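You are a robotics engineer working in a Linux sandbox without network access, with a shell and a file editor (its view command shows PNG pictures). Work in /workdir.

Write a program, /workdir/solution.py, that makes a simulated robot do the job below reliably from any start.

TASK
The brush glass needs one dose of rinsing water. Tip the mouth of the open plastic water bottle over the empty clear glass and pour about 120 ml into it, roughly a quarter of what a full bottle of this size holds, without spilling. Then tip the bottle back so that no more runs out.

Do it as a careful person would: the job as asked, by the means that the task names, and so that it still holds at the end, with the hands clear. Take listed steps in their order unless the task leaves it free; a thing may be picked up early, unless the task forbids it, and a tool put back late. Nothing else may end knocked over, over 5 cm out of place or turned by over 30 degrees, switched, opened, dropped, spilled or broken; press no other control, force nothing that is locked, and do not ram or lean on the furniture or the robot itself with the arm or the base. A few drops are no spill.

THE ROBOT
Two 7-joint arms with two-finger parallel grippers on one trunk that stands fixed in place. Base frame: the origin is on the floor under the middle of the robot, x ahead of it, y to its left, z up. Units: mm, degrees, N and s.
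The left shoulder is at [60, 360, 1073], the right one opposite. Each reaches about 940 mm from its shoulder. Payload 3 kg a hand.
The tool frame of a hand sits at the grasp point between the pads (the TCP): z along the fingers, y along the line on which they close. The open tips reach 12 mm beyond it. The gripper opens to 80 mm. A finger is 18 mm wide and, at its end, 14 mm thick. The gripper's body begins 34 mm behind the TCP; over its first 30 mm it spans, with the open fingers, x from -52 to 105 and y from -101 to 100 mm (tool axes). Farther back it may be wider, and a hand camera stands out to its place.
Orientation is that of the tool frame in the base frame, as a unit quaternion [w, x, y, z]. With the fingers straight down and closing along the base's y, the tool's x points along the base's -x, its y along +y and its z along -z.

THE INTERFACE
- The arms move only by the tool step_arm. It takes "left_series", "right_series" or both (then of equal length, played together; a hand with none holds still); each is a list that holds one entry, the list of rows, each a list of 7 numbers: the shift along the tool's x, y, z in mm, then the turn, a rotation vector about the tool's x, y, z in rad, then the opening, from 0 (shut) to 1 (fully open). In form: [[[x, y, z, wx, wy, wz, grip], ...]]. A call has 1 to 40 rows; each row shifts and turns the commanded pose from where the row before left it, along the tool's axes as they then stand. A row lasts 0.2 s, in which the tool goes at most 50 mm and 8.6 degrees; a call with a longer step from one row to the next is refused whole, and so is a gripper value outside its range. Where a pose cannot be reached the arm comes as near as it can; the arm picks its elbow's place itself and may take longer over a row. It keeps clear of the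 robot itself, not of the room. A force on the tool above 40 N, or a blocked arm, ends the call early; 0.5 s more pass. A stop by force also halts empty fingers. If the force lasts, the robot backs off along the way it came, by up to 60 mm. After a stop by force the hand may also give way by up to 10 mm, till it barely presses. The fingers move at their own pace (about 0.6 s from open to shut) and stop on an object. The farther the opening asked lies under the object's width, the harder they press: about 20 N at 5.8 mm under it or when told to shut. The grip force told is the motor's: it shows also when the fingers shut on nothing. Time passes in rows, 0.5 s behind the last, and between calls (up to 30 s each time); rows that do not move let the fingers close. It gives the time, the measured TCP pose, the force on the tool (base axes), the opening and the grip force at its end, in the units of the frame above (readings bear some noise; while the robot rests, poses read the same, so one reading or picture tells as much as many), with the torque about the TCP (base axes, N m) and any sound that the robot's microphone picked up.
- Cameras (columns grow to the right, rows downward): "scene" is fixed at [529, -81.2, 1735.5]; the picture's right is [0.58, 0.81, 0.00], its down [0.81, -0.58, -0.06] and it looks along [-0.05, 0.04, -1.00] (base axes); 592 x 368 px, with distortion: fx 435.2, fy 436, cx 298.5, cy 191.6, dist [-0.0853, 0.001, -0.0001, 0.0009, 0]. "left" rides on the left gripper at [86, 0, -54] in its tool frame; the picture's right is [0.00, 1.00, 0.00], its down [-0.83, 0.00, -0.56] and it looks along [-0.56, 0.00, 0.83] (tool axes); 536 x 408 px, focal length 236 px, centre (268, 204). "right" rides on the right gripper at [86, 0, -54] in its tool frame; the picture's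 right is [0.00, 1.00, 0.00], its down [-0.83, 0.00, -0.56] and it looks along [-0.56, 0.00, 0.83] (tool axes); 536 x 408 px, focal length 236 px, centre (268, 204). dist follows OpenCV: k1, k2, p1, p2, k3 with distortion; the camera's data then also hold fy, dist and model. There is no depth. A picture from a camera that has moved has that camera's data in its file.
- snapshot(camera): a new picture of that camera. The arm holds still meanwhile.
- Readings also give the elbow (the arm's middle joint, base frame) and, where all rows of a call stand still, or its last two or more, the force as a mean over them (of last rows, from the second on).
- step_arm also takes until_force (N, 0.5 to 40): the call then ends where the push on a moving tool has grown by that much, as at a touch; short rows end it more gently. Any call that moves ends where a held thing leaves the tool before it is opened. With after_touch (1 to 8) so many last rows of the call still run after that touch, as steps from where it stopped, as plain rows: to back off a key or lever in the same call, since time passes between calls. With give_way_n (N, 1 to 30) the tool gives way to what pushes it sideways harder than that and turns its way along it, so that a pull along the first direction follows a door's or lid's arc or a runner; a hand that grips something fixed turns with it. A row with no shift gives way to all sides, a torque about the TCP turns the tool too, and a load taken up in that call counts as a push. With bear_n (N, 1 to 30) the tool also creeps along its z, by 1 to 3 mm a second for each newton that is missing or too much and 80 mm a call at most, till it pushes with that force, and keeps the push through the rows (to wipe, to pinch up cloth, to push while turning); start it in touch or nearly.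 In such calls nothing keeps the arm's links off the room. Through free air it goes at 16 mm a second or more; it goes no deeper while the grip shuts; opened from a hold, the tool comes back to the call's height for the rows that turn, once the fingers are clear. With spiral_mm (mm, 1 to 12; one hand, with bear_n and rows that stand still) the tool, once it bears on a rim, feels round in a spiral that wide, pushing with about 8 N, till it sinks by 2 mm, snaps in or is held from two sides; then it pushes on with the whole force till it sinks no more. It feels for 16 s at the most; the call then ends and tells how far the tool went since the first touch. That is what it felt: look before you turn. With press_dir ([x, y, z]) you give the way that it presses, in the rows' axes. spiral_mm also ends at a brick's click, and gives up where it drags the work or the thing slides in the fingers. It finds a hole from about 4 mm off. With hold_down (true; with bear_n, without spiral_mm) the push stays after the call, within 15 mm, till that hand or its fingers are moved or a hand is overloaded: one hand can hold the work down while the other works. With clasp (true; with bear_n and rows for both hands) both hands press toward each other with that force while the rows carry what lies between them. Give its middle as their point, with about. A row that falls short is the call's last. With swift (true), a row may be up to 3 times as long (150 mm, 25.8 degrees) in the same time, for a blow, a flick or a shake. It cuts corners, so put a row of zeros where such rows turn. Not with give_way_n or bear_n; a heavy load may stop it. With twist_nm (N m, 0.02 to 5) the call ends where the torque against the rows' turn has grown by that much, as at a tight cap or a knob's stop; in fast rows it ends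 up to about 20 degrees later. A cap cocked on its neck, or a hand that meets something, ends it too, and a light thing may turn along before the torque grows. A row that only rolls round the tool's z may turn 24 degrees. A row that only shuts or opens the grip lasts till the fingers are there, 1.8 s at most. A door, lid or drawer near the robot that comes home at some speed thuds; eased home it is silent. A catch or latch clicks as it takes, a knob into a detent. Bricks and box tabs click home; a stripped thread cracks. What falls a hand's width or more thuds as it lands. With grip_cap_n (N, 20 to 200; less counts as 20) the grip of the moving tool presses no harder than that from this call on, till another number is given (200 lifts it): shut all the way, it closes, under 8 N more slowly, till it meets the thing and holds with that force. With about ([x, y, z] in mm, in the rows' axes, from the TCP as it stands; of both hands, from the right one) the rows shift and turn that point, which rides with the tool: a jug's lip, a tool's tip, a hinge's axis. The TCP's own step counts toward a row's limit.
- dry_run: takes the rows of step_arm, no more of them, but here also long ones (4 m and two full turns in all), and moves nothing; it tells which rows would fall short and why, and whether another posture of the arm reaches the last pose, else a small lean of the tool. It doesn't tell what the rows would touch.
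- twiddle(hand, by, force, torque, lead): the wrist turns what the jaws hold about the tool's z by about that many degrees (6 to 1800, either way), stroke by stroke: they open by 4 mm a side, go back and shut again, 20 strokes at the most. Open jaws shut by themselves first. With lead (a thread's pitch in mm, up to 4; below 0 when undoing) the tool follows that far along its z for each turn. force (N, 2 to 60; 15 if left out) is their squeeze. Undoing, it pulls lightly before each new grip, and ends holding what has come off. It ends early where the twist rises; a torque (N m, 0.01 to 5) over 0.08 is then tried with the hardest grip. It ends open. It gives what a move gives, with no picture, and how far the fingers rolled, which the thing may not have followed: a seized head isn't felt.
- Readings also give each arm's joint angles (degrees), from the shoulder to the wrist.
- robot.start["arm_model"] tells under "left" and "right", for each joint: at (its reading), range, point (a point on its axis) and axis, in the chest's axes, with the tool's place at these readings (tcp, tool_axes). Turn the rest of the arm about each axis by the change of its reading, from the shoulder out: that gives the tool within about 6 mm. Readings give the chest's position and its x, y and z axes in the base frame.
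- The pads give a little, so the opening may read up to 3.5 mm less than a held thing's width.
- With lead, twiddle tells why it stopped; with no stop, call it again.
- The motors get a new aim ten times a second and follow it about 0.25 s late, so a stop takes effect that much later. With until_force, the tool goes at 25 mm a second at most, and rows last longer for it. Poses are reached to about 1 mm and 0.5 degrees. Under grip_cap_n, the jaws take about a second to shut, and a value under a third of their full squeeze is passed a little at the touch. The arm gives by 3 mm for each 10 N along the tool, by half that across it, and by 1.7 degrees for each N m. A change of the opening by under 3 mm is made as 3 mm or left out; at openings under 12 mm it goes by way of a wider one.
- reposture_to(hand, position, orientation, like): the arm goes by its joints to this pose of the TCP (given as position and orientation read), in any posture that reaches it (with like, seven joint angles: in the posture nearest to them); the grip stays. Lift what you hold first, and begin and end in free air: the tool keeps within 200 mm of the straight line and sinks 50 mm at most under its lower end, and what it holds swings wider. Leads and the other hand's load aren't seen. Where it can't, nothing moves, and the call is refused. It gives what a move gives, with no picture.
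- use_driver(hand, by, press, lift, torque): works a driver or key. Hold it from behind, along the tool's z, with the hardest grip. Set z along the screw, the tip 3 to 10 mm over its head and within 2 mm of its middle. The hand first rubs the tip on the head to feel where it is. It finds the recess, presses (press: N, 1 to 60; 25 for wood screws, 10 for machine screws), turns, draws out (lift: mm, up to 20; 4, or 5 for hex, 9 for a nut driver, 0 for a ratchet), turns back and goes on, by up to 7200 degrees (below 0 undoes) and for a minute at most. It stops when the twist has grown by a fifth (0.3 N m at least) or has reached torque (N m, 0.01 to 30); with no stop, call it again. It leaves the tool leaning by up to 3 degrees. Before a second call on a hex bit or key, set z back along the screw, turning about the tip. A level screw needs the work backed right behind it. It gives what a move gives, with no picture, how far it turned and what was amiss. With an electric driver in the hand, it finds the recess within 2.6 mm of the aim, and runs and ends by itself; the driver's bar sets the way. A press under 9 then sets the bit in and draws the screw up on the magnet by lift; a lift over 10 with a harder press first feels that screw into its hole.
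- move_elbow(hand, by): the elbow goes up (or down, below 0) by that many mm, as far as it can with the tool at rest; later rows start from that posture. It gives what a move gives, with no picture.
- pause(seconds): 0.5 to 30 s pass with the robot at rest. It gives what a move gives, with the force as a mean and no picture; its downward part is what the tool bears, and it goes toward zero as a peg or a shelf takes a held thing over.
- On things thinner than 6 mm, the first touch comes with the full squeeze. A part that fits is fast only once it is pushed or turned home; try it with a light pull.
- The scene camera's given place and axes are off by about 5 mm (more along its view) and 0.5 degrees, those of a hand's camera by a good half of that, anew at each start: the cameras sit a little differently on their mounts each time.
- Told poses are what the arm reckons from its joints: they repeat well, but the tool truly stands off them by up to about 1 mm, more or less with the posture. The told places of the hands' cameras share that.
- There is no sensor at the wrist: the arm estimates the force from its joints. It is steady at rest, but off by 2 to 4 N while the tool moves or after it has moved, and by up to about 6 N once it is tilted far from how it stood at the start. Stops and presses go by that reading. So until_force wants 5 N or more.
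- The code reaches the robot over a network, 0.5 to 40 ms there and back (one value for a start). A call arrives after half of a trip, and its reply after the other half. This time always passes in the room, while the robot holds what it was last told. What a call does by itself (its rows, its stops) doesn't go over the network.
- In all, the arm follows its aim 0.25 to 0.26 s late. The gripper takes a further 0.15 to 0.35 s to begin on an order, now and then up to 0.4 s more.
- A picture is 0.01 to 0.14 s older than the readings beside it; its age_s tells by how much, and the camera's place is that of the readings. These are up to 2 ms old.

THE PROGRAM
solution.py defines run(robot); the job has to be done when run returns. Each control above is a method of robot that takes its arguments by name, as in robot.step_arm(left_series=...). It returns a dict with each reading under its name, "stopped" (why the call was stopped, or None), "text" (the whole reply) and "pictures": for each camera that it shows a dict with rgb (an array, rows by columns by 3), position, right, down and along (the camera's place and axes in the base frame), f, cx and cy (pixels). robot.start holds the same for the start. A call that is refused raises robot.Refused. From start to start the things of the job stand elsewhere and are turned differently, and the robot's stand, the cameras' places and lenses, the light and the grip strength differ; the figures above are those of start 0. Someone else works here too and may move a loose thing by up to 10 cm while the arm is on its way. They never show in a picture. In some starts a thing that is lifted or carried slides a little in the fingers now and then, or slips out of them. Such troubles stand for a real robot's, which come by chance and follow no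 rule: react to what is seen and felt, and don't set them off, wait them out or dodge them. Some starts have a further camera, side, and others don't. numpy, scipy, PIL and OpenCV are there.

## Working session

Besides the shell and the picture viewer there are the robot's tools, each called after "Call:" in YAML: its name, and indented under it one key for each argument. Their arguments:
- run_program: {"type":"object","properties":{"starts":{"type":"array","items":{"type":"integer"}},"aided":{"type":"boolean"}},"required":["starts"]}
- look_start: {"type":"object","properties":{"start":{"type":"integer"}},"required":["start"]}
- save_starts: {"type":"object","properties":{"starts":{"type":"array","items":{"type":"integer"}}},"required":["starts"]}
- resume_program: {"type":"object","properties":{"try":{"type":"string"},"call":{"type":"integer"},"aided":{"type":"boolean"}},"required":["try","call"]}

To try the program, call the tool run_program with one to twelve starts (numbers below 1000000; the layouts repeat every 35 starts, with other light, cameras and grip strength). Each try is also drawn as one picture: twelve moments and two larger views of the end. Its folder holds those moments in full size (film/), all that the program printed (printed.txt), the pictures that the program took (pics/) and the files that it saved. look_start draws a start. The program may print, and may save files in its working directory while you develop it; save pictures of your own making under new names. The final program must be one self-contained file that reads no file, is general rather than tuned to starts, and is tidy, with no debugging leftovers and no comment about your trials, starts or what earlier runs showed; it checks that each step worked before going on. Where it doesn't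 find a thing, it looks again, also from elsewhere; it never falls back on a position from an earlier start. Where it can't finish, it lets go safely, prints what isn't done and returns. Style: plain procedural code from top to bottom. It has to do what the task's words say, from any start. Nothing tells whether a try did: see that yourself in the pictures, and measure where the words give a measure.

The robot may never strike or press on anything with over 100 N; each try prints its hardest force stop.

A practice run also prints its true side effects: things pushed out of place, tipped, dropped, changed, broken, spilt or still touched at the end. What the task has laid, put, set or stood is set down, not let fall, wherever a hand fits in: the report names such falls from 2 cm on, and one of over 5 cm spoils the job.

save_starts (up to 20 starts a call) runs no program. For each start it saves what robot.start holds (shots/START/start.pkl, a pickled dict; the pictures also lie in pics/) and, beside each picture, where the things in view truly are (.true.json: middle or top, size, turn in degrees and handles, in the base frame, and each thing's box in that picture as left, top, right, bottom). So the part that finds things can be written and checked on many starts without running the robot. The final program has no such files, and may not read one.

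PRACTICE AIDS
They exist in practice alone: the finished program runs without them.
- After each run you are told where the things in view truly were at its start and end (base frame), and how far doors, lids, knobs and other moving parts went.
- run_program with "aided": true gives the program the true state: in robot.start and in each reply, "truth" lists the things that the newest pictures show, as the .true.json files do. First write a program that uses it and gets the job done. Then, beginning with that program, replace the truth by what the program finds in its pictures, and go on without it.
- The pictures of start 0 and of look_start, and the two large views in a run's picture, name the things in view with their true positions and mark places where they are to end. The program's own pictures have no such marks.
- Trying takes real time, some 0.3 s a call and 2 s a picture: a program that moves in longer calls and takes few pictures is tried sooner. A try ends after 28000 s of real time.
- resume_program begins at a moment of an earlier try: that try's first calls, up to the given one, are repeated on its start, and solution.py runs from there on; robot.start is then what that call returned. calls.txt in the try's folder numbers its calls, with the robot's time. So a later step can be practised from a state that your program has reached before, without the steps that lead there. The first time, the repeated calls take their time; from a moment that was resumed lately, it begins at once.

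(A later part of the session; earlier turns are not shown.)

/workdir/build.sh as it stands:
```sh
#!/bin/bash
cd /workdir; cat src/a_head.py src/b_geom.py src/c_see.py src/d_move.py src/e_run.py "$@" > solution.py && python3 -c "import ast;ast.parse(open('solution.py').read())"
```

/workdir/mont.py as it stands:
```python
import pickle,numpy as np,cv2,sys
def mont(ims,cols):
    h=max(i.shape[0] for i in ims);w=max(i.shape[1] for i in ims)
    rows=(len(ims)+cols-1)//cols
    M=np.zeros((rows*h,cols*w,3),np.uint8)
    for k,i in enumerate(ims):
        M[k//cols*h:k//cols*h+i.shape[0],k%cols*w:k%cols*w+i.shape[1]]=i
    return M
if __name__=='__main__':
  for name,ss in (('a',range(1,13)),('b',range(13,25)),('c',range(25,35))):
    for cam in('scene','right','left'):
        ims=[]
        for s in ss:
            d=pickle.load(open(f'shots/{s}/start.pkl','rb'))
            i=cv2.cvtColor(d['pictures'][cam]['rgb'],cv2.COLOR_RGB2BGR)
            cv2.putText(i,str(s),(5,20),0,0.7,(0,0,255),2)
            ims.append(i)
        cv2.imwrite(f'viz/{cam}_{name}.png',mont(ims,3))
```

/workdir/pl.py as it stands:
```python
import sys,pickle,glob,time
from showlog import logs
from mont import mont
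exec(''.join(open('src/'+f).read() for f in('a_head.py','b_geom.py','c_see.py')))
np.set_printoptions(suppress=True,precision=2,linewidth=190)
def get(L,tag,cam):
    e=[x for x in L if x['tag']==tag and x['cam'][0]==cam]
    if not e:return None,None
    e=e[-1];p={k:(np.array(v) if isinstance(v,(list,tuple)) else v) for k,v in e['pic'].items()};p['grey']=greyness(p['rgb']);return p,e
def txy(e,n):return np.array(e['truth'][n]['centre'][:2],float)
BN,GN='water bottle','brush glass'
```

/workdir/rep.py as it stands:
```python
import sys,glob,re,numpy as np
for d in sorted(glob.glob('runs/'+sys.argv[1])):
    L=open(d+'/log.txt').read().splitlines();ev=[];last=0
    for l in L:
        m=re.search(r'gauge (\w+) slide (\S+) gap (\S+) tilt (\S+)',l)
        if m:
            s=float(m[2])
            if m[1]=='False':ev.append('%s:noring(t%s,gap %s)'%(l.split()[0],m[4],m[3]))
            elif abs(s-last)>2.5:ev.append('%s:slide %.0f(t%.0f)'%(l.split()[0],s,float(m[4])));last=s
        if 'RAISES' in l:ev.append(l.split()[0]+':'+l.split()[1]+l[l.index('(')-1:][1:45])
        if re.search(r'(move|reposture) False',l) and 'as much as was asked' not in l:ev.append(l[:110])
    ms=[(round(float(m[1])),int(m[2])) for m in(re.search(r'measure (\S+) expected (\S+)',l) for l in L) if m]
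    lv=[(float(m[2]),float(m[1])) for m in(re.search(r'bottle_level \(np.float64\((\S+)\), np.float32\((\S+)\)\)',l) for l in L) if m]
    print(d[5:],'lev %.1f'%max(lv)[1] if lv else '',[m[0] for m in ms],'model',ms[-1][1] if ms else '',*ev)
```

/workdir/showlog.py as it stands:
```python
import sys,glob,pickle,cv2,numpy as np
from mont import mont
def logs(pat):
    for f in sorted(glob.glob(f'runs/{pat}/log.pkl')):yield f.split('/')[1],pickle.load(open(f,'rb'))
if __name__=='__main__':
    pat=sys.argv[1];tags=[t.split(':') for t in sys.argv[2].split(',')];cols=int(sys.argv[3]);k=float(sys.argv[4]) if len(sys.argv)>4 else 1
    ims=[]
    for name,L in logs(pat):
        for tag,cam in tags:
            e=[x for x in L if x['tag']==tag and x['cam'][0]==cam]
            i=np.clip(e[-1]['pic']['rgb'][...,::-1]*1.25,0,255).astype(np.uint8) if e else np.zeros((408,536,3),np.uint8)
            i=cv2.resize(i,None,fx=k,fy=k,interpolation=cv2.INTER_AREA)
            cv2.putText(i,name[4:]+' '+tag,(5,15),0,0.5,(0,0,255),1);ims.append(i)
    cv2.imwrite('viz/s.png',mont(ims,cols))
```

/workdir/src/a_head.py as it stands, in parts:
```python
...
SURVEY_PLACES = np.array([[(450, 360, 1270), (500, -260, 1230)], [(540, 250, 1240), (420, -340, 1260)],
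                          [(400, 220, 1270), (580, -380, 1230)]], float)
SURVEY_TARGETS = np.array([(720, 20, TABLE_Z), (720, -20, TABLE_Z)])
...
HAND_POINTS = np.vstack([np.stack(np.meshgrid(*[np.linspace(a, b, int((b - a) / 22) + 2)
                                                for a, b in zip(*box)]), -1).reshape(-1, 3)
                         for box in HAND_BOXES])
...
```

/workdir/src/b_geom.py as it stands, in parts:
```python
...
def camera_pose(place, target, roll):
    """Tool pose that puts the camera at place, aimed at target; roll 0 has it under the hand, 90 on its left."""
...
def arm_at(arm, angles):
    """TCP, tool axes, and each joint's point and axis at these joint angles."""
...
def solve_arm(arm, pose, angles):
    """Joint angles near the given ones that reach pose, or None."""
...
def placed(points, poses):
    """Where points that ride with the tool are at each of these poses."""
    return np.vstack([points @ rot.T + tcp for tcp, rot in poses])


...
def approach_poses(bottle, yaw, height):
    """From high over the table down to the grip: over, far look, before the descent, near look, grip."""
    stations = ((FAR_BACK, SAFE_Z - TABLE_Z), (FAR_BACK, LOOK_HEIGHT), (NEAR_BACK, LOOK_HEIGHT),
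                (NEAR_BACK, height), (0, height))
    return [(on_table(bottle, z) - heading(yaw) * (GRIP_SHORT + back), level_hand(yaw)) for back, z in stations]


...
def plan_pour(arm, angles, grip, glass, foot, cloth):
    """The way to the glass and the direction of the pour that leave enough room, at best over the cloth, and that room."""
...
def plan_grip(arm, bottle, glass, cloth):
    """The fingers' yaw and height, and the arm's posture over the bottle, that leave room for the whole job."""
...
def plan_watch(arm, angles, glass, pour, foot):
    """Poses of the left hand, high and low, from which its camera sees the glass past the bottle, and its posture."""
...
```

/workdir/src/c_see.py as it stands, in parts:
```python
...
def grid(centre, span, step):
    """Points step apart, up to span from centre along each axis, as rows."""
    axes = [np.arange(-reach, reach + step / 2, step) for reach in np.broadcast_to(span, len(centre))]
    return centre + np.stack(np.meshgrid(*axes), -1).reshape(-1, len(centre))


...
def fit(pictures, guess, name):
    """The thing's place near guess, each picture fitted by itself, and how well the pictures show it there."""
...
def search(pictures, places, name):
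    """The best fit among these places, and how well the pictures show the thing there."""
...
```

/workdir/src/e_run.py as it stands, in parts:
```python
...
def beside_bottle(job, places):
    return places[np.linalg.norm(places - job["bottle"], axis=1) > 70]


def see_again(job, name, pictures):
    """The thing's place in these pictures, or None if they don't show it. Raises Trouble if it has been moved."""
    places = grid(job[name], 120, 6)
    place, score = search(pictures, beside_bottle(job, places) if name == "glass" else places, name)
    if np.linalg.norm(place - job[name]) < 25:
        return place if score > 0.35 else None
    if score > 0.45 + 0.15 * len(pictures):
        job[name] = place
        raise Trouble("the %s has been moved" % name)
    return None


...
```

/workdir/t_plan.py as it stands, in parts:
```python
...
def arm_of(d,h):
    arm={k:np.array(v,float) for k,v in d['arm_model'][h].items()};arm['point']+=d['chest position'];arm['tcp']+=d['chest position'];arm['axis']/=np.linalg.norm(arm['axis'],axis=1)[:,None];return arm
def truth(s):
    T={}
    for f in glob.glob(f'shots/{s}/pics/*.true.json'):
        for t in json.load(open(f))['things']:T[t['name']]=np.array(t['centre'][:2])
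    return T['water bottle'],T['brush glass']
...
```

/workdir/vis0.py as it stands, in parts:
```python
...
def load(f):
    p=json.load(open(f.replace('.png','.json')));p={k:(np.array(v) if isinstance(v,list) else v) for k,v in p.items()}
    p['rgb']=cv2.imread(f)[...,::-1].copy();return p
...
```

View /workdir/viz/s.png

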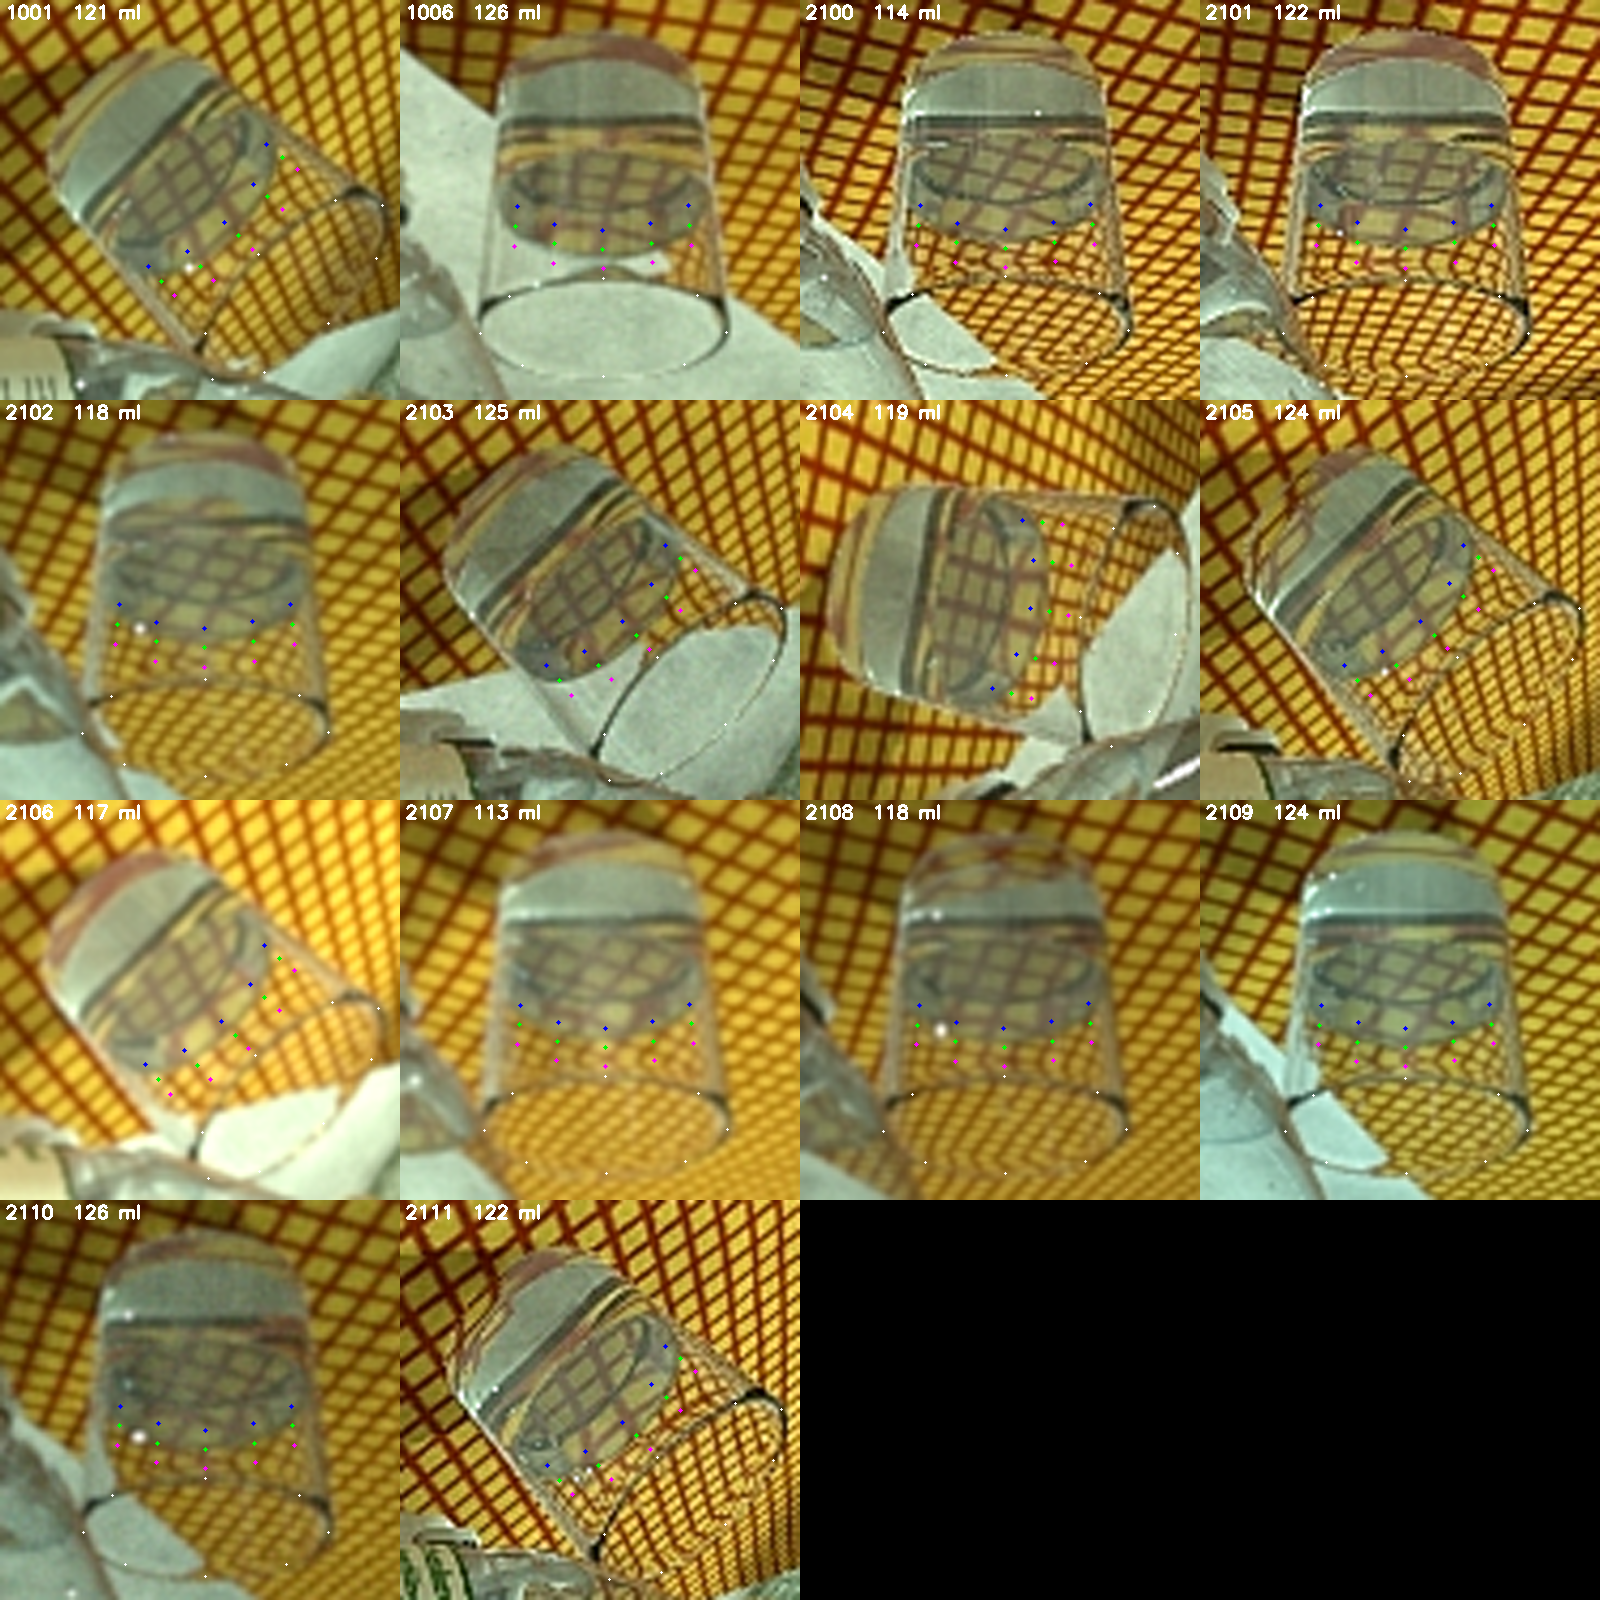

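View /workdir/viz/t.png

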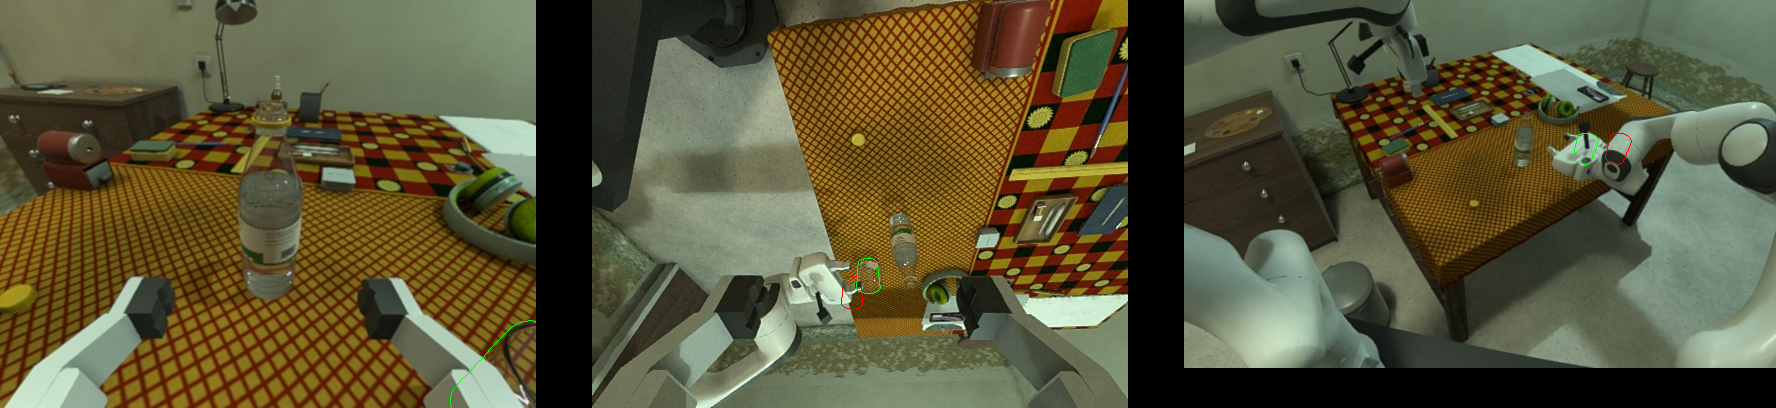

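```bash
cd /workdir && python3 - <<'E'
s=open('src/e_run.py').read()
s=s.replace('''    places = grid(job[name], 120, 6)
    place, score = search(pictures, beside_bottle(job, places) if name == "glass" else places, name)
    if np.linalg.norm(place - job[name]) < 25:
        return place if score > 0.35 else None
    if score > 0.45 + 0.15 * len(pictures):
''','''    places = grid(job[name], 108, 6)
    places = places[np.linalg.norm(places - job[name], axis=1) < 110]
    place, score = search(pictures, beside_bottle(job, places) if name == "glass" else places, name)
    if np.linalg.norm(place - job[name]) < 25:
        return place if score > 0.35 else None
    if score > max(0.45, fit(pictures, job[name], name)[1]) + 0.15 * len(pictures):
''')
open('src/e_run.py','w').write(s)
E
head -12 runs/009_start2104/calls.txt | cut -c1-260; ls runs/009_start2104/film | head -30; cat > t_sweep.py <<'E'
from t_plan import *
np.set_printoptions(suppress=True,precision=0,linewidth=170)
cloth=np.array([[0,-900],[2000,-900],[2000,900],[0,900.]])
def sweep(arm,q0,q1,B):
    low,near=1e9,1e9
    for t in np.linspace(0,1,40):
        tcp,rot,pts,_=arm_at(arm,q0+(q1-q0)*t)
        H=placed(HAND_POINTS,[(tcp,rot)]);links=np.vstack([np.linspace(pts[3],pts[5],8),pts[6]])
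        d=lambda X:np.hypot(np.maximum(np.linalg.norm(X[:,:2]-B,axis=1)-20,0),np.maximum(X[:,2]-973,0)).min()
        low=min(low,H[:,2].min()-760,links[:,2].min()-65-760);near=min(near,d(H),d(links)-65)
    return round(low),round(near)
for s in range(35):
    d=pickle.load(open(f'shots/{s}/start.pkl','rb'));a=arm_of(d,'right');l=arm_of(d,'left');B,G=truth(s)
    P=plan_grip(a,B,G,cloth);way=approach_poses(B,P['yaw'],P['height']);q=P['posture']
    for p in way:q=solve_arm(a,p,q)
    foot=np.array([-P['height'],0,4.]);pour,r2=plan_pour(a,q,way[-1],G,foot,cloth);o=[]
    for v in SURVEY_PLACES:
        ql,qr=(solve_arm(m,camera_pose(p,t,0),m['at']) for m,p,t in zip((l,a),v,SURVEY_TARGETS))
        if ql is None or qr is None:o.append((ql,qr));continue
        W=plan_watch(l,ql,G,pour,foot)
        o.append((sweep(a,a['at'],qr,B),sweep(l,l['at'],ql,B),sweep(a,qr,P['posture'],B),W and sweep(l,ql,W['posture'],B)))
    print(s,*o)
E
python3 t_sweep.py
```

```text
1 2.0 s reposture_to
2 3.8 s reposture_to
3 3.8 s snapshot
4 4.2 s snapshot
5 4.5 s snapshot
6 10.2 s reposture_to
7 10.2 s snapshot
8 12.0 s reposture_to
9 12.0 s snapshot
10 12.1 s snapshot
11 12.2 s snapshot
12 14.1 s step_arm
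00_0s.png
01_10s.png
02_14s.png
03_23s.png
04_31s.png
05_38s.png
06_56s.png
07_69s.png
08_79s.png
09_93s.png
10_103s.png
11_113s.png
0 ((361, 202), (388, 235), (255, 130), (376, 188)) ((361, 203), (388, 234), (255, 142), (375, 188)) ((361, 203), (388, 235), (255, 146), (376, 188))
1 ((342, 267), (323, 202), (255, 148), (376, 163)) ((342, 267), (323, 202), (255, 148), (376, 163)) ((342, 267), (323, 202), (255, 148), (376, 163))
2 ((325, 274), (351, 196), (255, 148), (375, 165)) ((325, 274), (351, 196), (255, 148), (376, 165)) ((325, 274), (351, 196), (255, 148), (376, 165))
3 ((357, 333), (325, 243), (255, 148), (337, 147)) ((357, 377), (325, 243), (255, 148), (337, 147)) ((357, 363), (325, 243), (255, 148), (337, 147))
4 ((390, 392), (415, 378), (255, 148), (320, 111)) ((390, 442), (409, 320), (255, 148), (320, 111)) ((390, 419), (415, 378), (255, 148), (320, 111))
5 ((357, 311), (409, 214), (255, 148), (337, 135)) ((357, 311), (409, 213), (255, 148), (337, 135)) ((357, 311), (409, 214), (255, 148), (337, 135))
6 ((402, 400), (363, 150), (255, 148), (337, 222)) ((402, 400), (363, 150), (255, 148), (337, 199)) ((402, 400), (363, 150), (255, 148), (337, 240))
7 ((374, 246), (329, 192), (255, 146), (376, 191)) ((374, 258), (329, 188), (255, 148), (376, 191)) ((374, 258), (329, 189), (255, 148), (376, 191))
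8 ((405, 332), (335, 165), (255, 148), (375, 177)) ((410, 332), (335, 163), (255, 148), (376, 177)) ((410, 332), (335, 165), (255, 148), (376, 177))
9 ((391, 343), (318, 153), (255, 148), (376, 163)) ((391, 343), (318, 153), (255, 148), (376, 163)) ((391, 343), (318, 153), (255, 148), (376, 163))
10 ((325, 222), (343, 166), (255, 148), (376, 164)) ((325, 222), (343, 166), (255, 148), (376, 164)) ((325, 222), (343, 166), (255, 148), (376, 164))
11 ((405, 302), (332, 216), (255, 148), (337, 213)) ((416, 320), (332, 216), (255, 148), (337, 201)) ((411, 320), (332, 216), (255, 148), (337, 208))
12 ((312, 235), (314, 169), (255, 148), (376, 163)) ((312, 235), (314, 151), (255, 148), (376, 163)) ((312, 235), (314, 161), (255, 148), (376, 163))
13 ((367, 313), (421, 273), (255, 148), (320, 151)) ((367, 377), (409, 241), (255, 148), (320, 133)) ((367, 375), (421, 273), (255, 148), (320, 142))
14 ((384, 216), (400, 270), (169, 53), (337, 204)) ((384, 254), (400, 252), (143, 69), (337, 204)) ((384, 254), (400, 267), (162, 89), (337, 204))
15 ((320, 244), (393, 180), (255, 144), (320, 155)) ((320, 340), (393, 180), (255, 148), (320, 152)) ((320, 328), (393, 180), (255, 148), (320, 152))
16 ((341, 337), (317, 193), (255, 148), (376, 163)) ((341, 350), (317, 192), (255, 148), (376, 163)) ((341, 350), (317, 193), (255, 148), (375, 163))
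17 ((344, 226), (376, 348), (255, 143), (320, 242)) ((344, 227), (376, 292), (255, 147), (320, 192)) ((344, 227), (376, 344), (255, 147), (320, 200))
18 ((351, 308), (349, 225), (255, 148), (337, 139)) ((351, 309), (349, 225), (255, 148), (337, 139)) ((351, 309), (349, 225), (255, 148), (337, 139))
19 ((315, 183), (398, 315), (255, 142), (337, 215)) ((315, 184), (398, 315), (255, 147), (337, 215)) ((315, 184), (398, 315), (255, 147), (337, 215))
20 ((369, 239), (390, 238), (255, 148), (375, 207)) ((369, 239), (390, 196), (255, 148), (376, 193)) ((369, 239), (390, 219), (255, 148), (376, 207))
21 ((405, 223), (397, 233), (255, 142), (337, 179)) ((418, 265), (397, 233), (255, 147), (337, 179)) ((411, 264), (397, 233), (255, 147), (337, 179))
22 ((366, 387), (358, 181), (255, 148), (337, 244)) ((366, 452), (358, 181), (255, 148), (337, 227)) ((366, 454), (358, 181), (255, 148), (337, 237))
23 ((385, 268), (392, 213), (255, 148), (376, 171)) ((385, 268), (392, 213), (255, 148), (376, 171)) ((385, 268), (392, 213), (255, 148), (376, 171))
24 ((335, 273), (312, 190), (255, 146), (337, 143)) ((335, 309), (312, 190), (255, 148), (337, 143)) ((335, 309), (312, 190), (255, 148), (337, 143))
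25 ((345, 201), (378, 429), (255, 145), (376, 181)) ((345, 201), (378, 299), (255, 148), (376, 181)) ((345, 201), (378, 351), (255, 147), (376, 181))
26 ((313, 325), (393, 271), (255, 147), (376, 170)) ((313, 375), (393, 248), (255, 148), (376, 170)) ((313, 386), (393, 237), (255, 148), (376, 170))
27 ((339, 318), (312, 144), (255, 148), (376, 165)) ((339, 318), (312, 138), (255, 148), (376, 165)) ((339, 318), (312, 143), (255, 148), (376, 165))
28 ((405, 363), (325, 127), (255, 148), (337, 198)) ((413, 372), (325, 127), (255, 148), (337, 181)) ((410, 372), (325, 127), (255, 148), (337, 202))
29 ((367, 227), (329, 158), (255, 138), (320, 187)) ((367, 271), (329, 158), (255, 146), (320, 188)) ((367, 271), (329, 158), (255, 147), (320, 188))
30 ((344, 284), (372, 202), (255, 148), (376, 163)) ((344, 284), (372, 197), (255, 148), (376, 163)) ((344, 284), (372, 202), (255, 148), (376, 163))
31 ((333, 291), (342, 175), (255, 148), (337, 142)) ((333, 304), (342, 175), (255, 148), (337, 142)) ((333, 304), (342, 175), (255, 148), (337, 142))
32 ((315, 274), (337, 265), (255, 147), (375, 271)) ((315, 274), (337, 265), (255, 148), (375, 271)) ((315, 274), (337, 265), (255, 148), (375, 271))
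33 ((337, 262), (353, 204), (255, 143), (337, 238)) ((337, 299), (353, 202), (255, 148), (337, 214)) ((337, 299), (353, 201), (255, 148), (337, 228))
34 ((395, 330), (367, 172), (255, 148), (316, 153)) ((395, 379), (367, 172), (255, 148), (319, 154)) ((395, 379), (367, 172), (255, 148), (320, 154))
```

```bash
cd /workdir && ./build.sh src/z_dev.py
```

```text
(no output)
```

Call:
run_program:
  starts: [2112,2113,2114,2115,2116,2117,2118,2119,2120,2122,2123,2124]

```text
start 2112: the program ran to its end; ended at 126 s after 121 calls; force stops 0; side effects: none; picture: runs/010_start2112/film.png
truly, at the start (base frame, mm): water bottle middle [601.0, 195.0, 866.0], turned -114.0 degrees; brush glass middle [742.0, 47.0, 806.0], turned 83.0 degrees; lid middle [559.0, 134.0, 766.0], turned -45.0 degrees; sharpener crank middle [575.0, 486.0, 811.0], turned to 0.0 degrees (shut 0.0, open 360.0); shavings tray middle [637.0, 423.0, 783.0], turned -45.0 degrees
truly, at the end (base frame, mm): water bottle middle [602.0, 196.0, 866.0], turned -120.0 degrees; brush glass middle [742.0, 47.0, 806.0], turned 83.0 degrees; lid middle [559.0, 134.0, 766.0], turned -45.0 degrees; shavings tray middle [637.0, 423.0, 783.0], turned -45.0 degrees; sharpener crank middle [575.0, 486.0, 811.0], turned to 0.0 degrees (shut 0.0, open 360.0)
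truly, parts that move: sharpener crank turns from 0 (shut) to 360 (open) degrees: 0 at the start, 0 to 0 on the way, 0 at the end; eraser case lid turns from 0 (shut) to 120 (open) degrees: -0 at the start, -0 to -0 on the way, -0 at the end
Stopped: the bottle has slid in the fingers
Poured about 122 ml and put the bottle down.

start 2113: the program ran to its end; ended at 101 s after 106 calls; force stops 0; side effects: none; picture: runs/010_start2113/film.png
truly, at the start (base frame, mm): water bottle middle [699.0, 53.0, 866.0], turned -90.0 degrees; brush glass middle [918.0, -225.0, 806.0], turned -112.0 degrees; sharpener crank middle [575.0, 415.0, 811.0], turned to 0.0 degrees (shut 0.0, open 360.0); shavings tray middle [637.0, 353.0, 783.0], turned -45.0 degrees; lid middle [559.0, 64.0, 766.0], turned -45.0 degrees; sponge middle [785.0, 431.0, 776.0]
truly, at the end (base frame, mm): water bottle middle [700.0, 52.0, 866.0], turned -90.0 degrees; brush glass middle [918.0, -225.0, 806.0], turned -112.0 degrees; lid middle [559.0, 64.0, 766.0], turned -45.0 degrees; eraser case lid middle [1073.0, 55.0, 787.0], turned to -0.0 degrees (shut 0.0, open 120.0); eraser case middle [1075.0, 57.0, 773.0], turned -45.0 degrees
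truly, parts that move: sharpener crank turns from 0 (shut) to 360 (open) degrees: 0 at the start, 0 to 0 on the way, 0 at the end; eraser case lid turns from 0 (shut) to 120 (open) degrees: -0 at the start, -0 to -0 on the way, -0 at the end; plain ear cup turns from 0 (shut) to 95 (open) degrees: 0 at the start, 0 to 0 on the way, 0 at the end; keyed ear cup turns from 0 (shut) to 95 (open) degrees: 0 at the start, 0 to 0 on the way, 0 at the end
Poured about 122 ml and put the bottle down.

start 2114: the program ran to its end; ended at 93 s after 97 calls; force stops 0; side effects: none; picture: runs/010_start2114/film.png
truly, at the start (base frame, mm): water bottle middle [578.0, -42.0, 866.0], turned -60.0 degrees; brush glass middle [879.0, -153.0, 806.0], turned 119.0 degrees; lid middle [523.0, 99.0, 766.0], turned -45.0 degrees; shavings tray middle [602.0, 388.0, 783.0], turned -45.0 degrees; sharpener crank middle [539.0, 451.0, 811.0], turned to 0.0 degrees (shut 0.0, open 360.0)
truly, at the end (base frame, mm): water bottle middle [580.0, -42.0, 866.0], turned -70.0 degrees; brush glass middle [879.0, -153.0, 806.0], turned 119.0 degrees; lid middle [523.0, 99.0, 766.0], turned -45.0 degrees; eraser case lid middle [1038.0, 91.0, 787.0], turned to -0.0 degrees (shut 0.0, open 120.0); eraser case middle [1039.0, 92.0, 773.0], turned -45.0 degrees
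truly, parts that move: sharpener crank turns from 0 (shut) to 360 (open) degrees: 0 at the start, 0 to 0 on the way, 0 at the end; eraser case lid turns from 0 (shut) to 120 (open) degrees: -0 at the start, -0 to -0 on the way, -0 at the end; plain ear cup turns from 0 (shut) to 95 (open) degrees: 0 at the start, 0 to 0 on the way, 0 at the end; keyed ear cup turns from 0 (shut) to 95 (open) degrees: 0 at the start, 0 to 0 on the way, 0 at the end
Poured about 119 ml and put the bottle down.

start 2115: the program ran to its end; ended at 116 s after 131 calls; force stops 0; side effects: none; picture: runs/010_start2115/film.png
truly, at the start (base frame, mm): water bottle middle [566.0, 18.0, 866.0], turned 60.0 degrees; brush glass middle [892.0, -422.0, 806.0], turned -127.0 degrees; lid middle [523.0, 99.0, 766.0], turned -45.0 degrees
truly, at the end (base frame, mm): water bottle middle [565.0, 19.0, 866.0], turned 60.0 degrees; brush glass middle [892.0, -422.0, 806.0], turned -127.0 degrees; lid middle [523.0, 99.0, 766.0], turned -45.0 degrees
truly, parts that move: sharpener crank turns from 0 (shut) to 360 (open) degrees: 0 at the start, 0 to 0 on the way, 0 at the end; eraser case lid turns from 0 (shut) to 120 (open) degrees: -0 at the start, -0 to -0 on the way, -0 at the end; plain ear cup turns from 0 (shut) to 95 (open) degrees: 0 at the start, 0 to 0 on the way, 0 at the end; keyed ear cup turns from 0 (shut) to 95 (open) degrees: 0 at the start, 0 to 0 on the way, 0 at the end
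Poured about 120 ml and put the bottle down.

start 2116: the program ran to its end; ended at 97 s after 101 calls; force stops 0; side effects: none; picture: runs/010_start2116/film.png
truly, at the start (base frame, mm): water bottle middle [683.0, 102.0, 866.0], turned -86.0 degrees; brush glass middle [743.0, -108.0, 806.0], turned -43.0 degrees; lid middle [523.0, 170.0, 766.0], turned -45.0 degrees; sharpener crank middle [539.0, 522.0, 811.0], turned to 0.0 degrees (shut 0.0, open 360.0); shavings tray middle [602.0, 459.0, 783.0], turned -45.0 degrees
truly, at the end (base frame, mm): water bottle middle [684.0, 101.0, 866.0], turned -86.0 degrees; brush glass middle [743.0, -108.0, 806.0], turned -43.0 degrees; lid middle [523.0, 170.0, 766.0], turned -45.0 degrees
truly, parts that move: sharpener crank turns from 0 (shut) to 360 (open) degrees: 0 at the start, 0 to 0 on the way, 0 at the end; eraser case lid turns from 0 (shut) to 120 (open) degrees: -0 at the start, -0 to -0 on the way, -0 at the end
Poured about 125 ml and put the bottle down.

start 2117: the program ran to its end; ended at 101 s after 101 calls; force stops 0; side effects: none; picture: runs/010_start2117/film.png
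truly, at the start (base frame, mm): water bottle middle [670.0, -91.0, 866.0], turned 91.0 degrees; brush glass middle [934.0, -190.0, 806.0], turned 6.0 degrees; lid middle [559.0, 134.0, 766.0], turned -45.0 degrees
truly, at the end (base frame, mm): water bottle middle [670.0, -93.0, 866.0], turned 96.0 degrees; brush glass middle [934.0, -190.0, 806.0], turned 6.0 degrees; eraser case lid middle [1073.0, 126.0, 787.0], turned to -0.0 degrees (shut 0.0, open 120.0); eraser case middle [1075.0, 127.0, 773.0], turned -45.0 degrees
truly, parts that move: eraser case lid turns from 0 (shut) to 120 (open) degrees: -0 at the start, -0 to -0 on the way, -0 at the end; plain ear cup turns from 0 (shut) to 95 (open) degrees: 0 at the start, 0 to 0 on the way, 0 at the end; keyed ear cup turns from 0 (shut) to 95 (open) degrees: 0 at the start, 0 to 0 on the way, 0 at the end
Poured about 121 ml and put the bottle down.

start 2118: the program ran to its end; ended at 97 s after 91 calls; force stops 0; side effects: none; picture: runs/010_start2118/film.png
truly, at the start (base frame, mm): water bottle middle [793.0, -41.0, 866.0], turned -103.0 degrees; brush glass middle [830.0, -215.0, 806.0], turned 165.0 degrees; lid middle [559.0, 135.0, 766.0], turned -45.0 degrees
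truly, at the end (base frame, mm): water bottle middle [793.0, -44.0, 866.0], turned -101.0 degrees; brush glass middle [830.0, -215.0, 806.0], turned 165.0 degrees; lid middle [559.0, 135.0, 766.0], turned -45.0 degrees
truly, parts that move: eraser case lid turns from 0 (shut) to 120 (open) degrees: -0 at the start, -0 to -0 on the way, -0 at the end; plain ear cup turns from 0 (shut) to 95 (open) degrees: 0 at the start, 0 to 0 on the way, 0 at the end
Poured about 126 ml and put the bottle down.

start 2119: the program ran to its end; ended at 92 s after 91 calls; force stops 0; side effects: none; picture: runs/010_start2119/film.png
truly, at the start (base frame, mm): water bottle middle [675.0, -121.0, 866.0], turned -125.0 degrees; brush glass middle [888.0, -158.0, 806.0], turned 13.0 degrees; lid middle [594.0, 99.0, 766.0], turned -45.0 degrees
truly, at the end (base frame, mm): water bottle middle [675.0, -122.0, 866.0], turned -125.0 degrees; brush glass middle [888.0, -158.0, 806.0], turned 13.0 degrees; lid middle [594.0, 99.0, 766.0], turned -45.0 degrees
truly, parts that move: eraser case lid turns from 0 (shut) to 120 (open) degrees: -0 at the start, -0 to -0 on the way, -0 at the end; plain ear cup turns from 0 (shut) to 95 (open) degrees: 0 at the start, 0 to 0 on the way, 0 at the end
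Poured about 122 ml and put the bottle down.

start 2120: the program ran to its end; ended at 93 s after 96 calls; force stops 0; side effects: none; picture: runs/010_start2120/film.png
truly, at the start (base frame, mm): water bottle middle [546.0, 112.0, 866.0], turned 72.0 degrees; brush glass middle [823.0, 5.0, 806.0], turned -3.0 degrees; lid middle [594.0, 170.0, 766.0], turned -45.0 degrees; sharpener crank middle [610.0, 522.0, 811.0], turned to 0.0 degrees (shut 0.0, open 360.0); shavings tray middle [672.0, 459.0, 783.0], turned -45.0 degrees
truly, at the end (base frame, mm): water bottle middle [546.0, 113.0, 866.0], turned 68.0 degrees; brush glass middle [823.0, 5.0, 806.0], turned -3.0 degrees; lid middle [594.0, 170.0, 766.0], turned -45.0 degrees
truly, parts that move: sharpener crank turns from 0 (shut) to 360 (open) degrees: 0 at the start, 0 to 0 on the way, 0 at the end; eraser case lid turns from 0 (shut) to 120 (open) degrees: -0 at the start, -0 to -0 on the way, -0 at the end
Poured about 130 ml and put the bottle down.

start 2122: the program ran to its end; ended at 114 s after 136 calls; force stops 0; side effects: none; picture: runs/010_start2122/film.png
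truly, at the start (base frame, mm): water bottle middle [412.0, 202.0, 866.0], turned 34.0 degrees; brush glass middle [811.0, -231.0, 806.0], turned 58.0 degrees; lid middle [523.0, 170.0, 766.0], turned -45.0 degrees; shavings tray middle [602.0, 459.0, 783.0], turned -45.0 degrees
truly, at the end (base frame, mm): water bottle middle [413.0, 202.0, 866.0], turned 34.0 degrees; brush glass middle [811.0, -231.0, 806.0], turned 58.0 degrees; lid middle [523.0, 170.0, 766.0], turned -45.0 degrees
truly, parts that move: sharpener crank turns from 0 (shut) to 360 (open) degrees: 0 at the start, 0 to 0 on the way, 0 at the end; eraser case lid turns from 0 (shut) to 120 (open) degrees: -0 at the start, -0 to -0 on the way, -0 at the end; plain ear cup turns from 0 (shut) to 95 (open) degrees: 0 at the start, 0 to 0 on the way, 0 at the end
Poured about 130 ml and put the bottle down.

start 2123: the program ran to its end; ended at 92 s after 91 calls; force stops 0; side effects: none; picture: runs/010_start2123/film.png
truly, at the start (base frame, mm): water bottle middle [662.0, 45.0, 866.0], turned 40.0 degrees; brush glass middle [728.0, -78.0, 806.0], turned -90.0 degrees; lid middle [559.0, 134.0, 766.0], turned -45.0 degrees; sharpener crank middle [575.0, 486.0, 811.0], turned to 0.0 degrees (shut 0.0, open 360.0); shavings tray middle [637.0, 423.0, 783.0], turned -45.0 degrees
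truly, at the end (base frame, mm): water bottle middle [661.0, 45.0, 866.0], turned 40.0 degrees; brush glass middle [728.0, -78.0, 806.0], turned -90.0 degrees; lid middle [559.0, 134.0, 766.0], turned -45.0 degrees
truly, parts that move: sharpener crank turns from 0 (shut) to 360 (open) degrees: 0 at the start, 0 to 0 on the way, 0 at the end; eraser case lid turns from 0 (shut) to 120 (open) degrees: -0 at the start, -0 to -0 on the way, -0 at the end
Poured about 121 ml and put the bottle down.

start 2124: the program ran to its end; ended at 156 s after 140 calls; force stops 0; side effects: none; picture: runs/010_start2124/film.png
truly, at the start (base frame, mm): water bottle middle [739.0, -57.0, 866.0], turned 50.0 degrees; brush glass middle [875.0, -180.0, 806.0], turned 158.0 degrees; lid middle [594.0, 99.0, 766.0], turned -45.0 degrees; sharpener crank middle [610.0, 451.0, 811.0], turned to 0.0 degrees (shut 0.0, open 360.0); shavings tray middle [672.0, 388.0, 783.0], turned -45.0 degrees
truly, at the end (base frame, mm): water bottle middle [750.0, -82.0, 866.0], turned 42.0 degrees; brush glass middle [875.0, -180.0, 806.0], turned 158.0 degrees; lid middle [594.0, 99.0, 766.0], turned -45.0 degrees
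truly, parts that move: sharpener crank turns from 0 (shut) to 360 (open) degrees: 0 at the start, 0 to 0 on the way, 0 at the end; eraser case lid turns from 0 (shut) to 120 (open) degrees: -0 at the start, -0 to -0 on the way, -0 at the end; plain ear cup turns from 0 (shut) to 95 (open) degrees: 0 at the start, 0 to 0 on the way, 0 at the end
Stopped: the bottle has slipped
Stopped: the bottle has slipped
Poured about 114 ml and put the bottle down.
```

```bash
cd /workdir && python3 rep.py '010*'
```

```text
010_start2112 lev 139.5 [1, 36, 65, 95, 113, 127, 122] model 128 23.2:slide 28(t0) 23.2:bring_to_glass('the bottle has slid in the fingers') 52.5:slide 2(t0)
010_start2113 lev 139.0 [4, 34, 63, 92, 113, 131, 122] model 131
010_start2114 lev 138.8 [4, 32, 60, 98, 122, 119] model 121
010_start2115 lev 140.0 [1, 24, 43, 78, 104, 127, 120] model 150
010_start2116 lev 141.0 [4, 32, 59, 92, 112, 129, 125] model 131
010_start2117 lev 140.0 [1, 37, 61, 91, 112, 126, 121] model 132
010_start2118 lev 138.8 [1, 29, 62, 92, 107, 124, 126] model 135 38.6:slide 6(t66)
010_start2119 lev 139.5 [4, 32, 62, 94, 108, 127, 122] model 133
010_start2120 lev 138.8 [4, 42, 76, 103, 117, 132, 130] model 121 78.8:slide 6(t0)
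010_start2122 lev 139.2 [4, 42, 63, 101, 115, 132, 130] model 122
010_start2123 lev 140.8 [1, 26, 56, 89, 118, 125, 121] model 132
010_start2124 lev 140.5 [1, 36, 63, 100, 122, 114] model 119 25.2:noring(t0.0,gap 60.2) 25.2:bring_to_glass('the bottle has slipped') 25.2:noring(t0.0,gap 60.2) 27.2:noring(t0.1,gap 60.2) 61.2:noring(t0.0,gap 59.9) 61.2:bring_to_glass('the bottle has slipped') 61.2:noring(t0.0,gap 59.9) 63.1:noring(t0.3,gap 59.9)
```

```bash
cd /workdir && grep -n 'gauge\|find_ring\|RAISES' runs/010_start2124/log.txt | head -40 | cut -c1-110; cat > pics.py <<'E'
from pl import *
L=next(logs(sys.argv[1]))[1];ims=[]
for n in map(int,sys.argv[2].split(',')):
    e=L[n];i=np.clip(e['pic']['rgb'][...,::-1]*1.2,0,255).astype(np.uint8);cv2.putText(i,e['tag']+' '+e['cam'],(5,15),0,0.5,(0,0,255),1)
    ims.append(cv2.copyMakeBorder(i,0,408-i.shape[0],0,0,0)[:,:536] if e['cam']!='scene' else cv2.resize(i,(536,408)))
cv2.imwrite('viz/s.png',mont(ims,3))
E
python3 pics.py 010_start2124 12,13,15,16,17,18
```

```text
11:  16.9 #10 find_ring [83.4  0.4 61.3] 
12:  18.4 #11 find_ring [83.7 -0.7  3.5] 
14:  20.4 #12 find_ring [83.   0.5  5.6] 
16:  20.4 #12 gauge True slide 0.0 gap 61.3 tilt 0.0
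19:  25.2 #13 find_ring None 
20:  25.2 #13 gauge False slide 0.0 gap 60.2 tilt 0.0
21:  25.2 bring_to_glass RAISES Trouble('the bottle has slipped')
22:  25.2 #14 find_ring None 
23:  25.2 #14 gauge False slide 0.0 gap 60.2 tilt 0.0
26:  27.2 #15 find_ring None 
27:  27.2 #15 gauge False slide 0.0 gap 60.2 tilt 0.1
41:  52.1 #26 find_ring [83.3  0.6 61.7] 
42:  53.6 #27 find_ring [83.7  0.1  3.6] 
44:  55.6 #28 find_ring [83.2  0.3  5.6] 
46:  55.6 #28 gauge True slide -0.2 gap 61.0 tilt 0.0
49:  58.7 #29 find_ring [83.2  0.3  5.9] 
51:  58.7 #29 gauge True slide -0.2 gap 61.0 tilt 0.0
53:  61.2 #31 find_ring None 
54:  61.2 #31 gauge False slide -0.2 gap 59.9 tilt 0.0
55:  61.2 bring_to_glass RAISES Trouble('the bottle has slipped')
56:  61.2 #32 find_ring None 
57:  61.2 #32 gauge False slide -0.2 gap 59.9 tilt 0.0
60:  63.1 #33 find_ring None 
61:  63.1 #33 gauge False slide -0.2 gap 59.9 tilt 0.3
75:  86.7 #44 find_ring [82.5  0.5 61.9] 
76:  88.2 #45 find_ring [83.  -0.2  4.3] 
78:  90.2 #46 find_ring [82.7  0.7  5.9] 
80:  90.2 #46 gauge True slide 0.3 gap 61.0 tilt 0.0
83:  94.1 #47 find_ring [82.7  0.6  5.8] 
85:  94.1 #47 gauge True slide 0.3 gap 61.0 tilt 0.0
87:  95.3 #49 find_ring [82.7  0.7  5.7] 
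89:  95.3 #49 gauge True slide 0.3 gap 61.0 tilt 0.0
91:  96.3 #51 find_ring [82.7  0.7  5.7] 
93:  96.3 #51 gauge True slide 0.3 gap 61.0 tilt 0.0
96: 100.5 #53 find_ring [82.9  0.8  5.1] 
97: 100.5 #53 gauge True slide 0.1 gap 61.0 tilt 22.0
98: 102.7 #54 find_ring [82.9  0.8  5. ] 
99: 102.7 #54 gauge True slide 0.1 gap 61.0 tilt 44.0
100: 104.9 #55 find_ring [82.9  0.6  5.1] 
101: 104.9 #55 gauge True slide 0.1 gap 61.3 tilt 66.0
```

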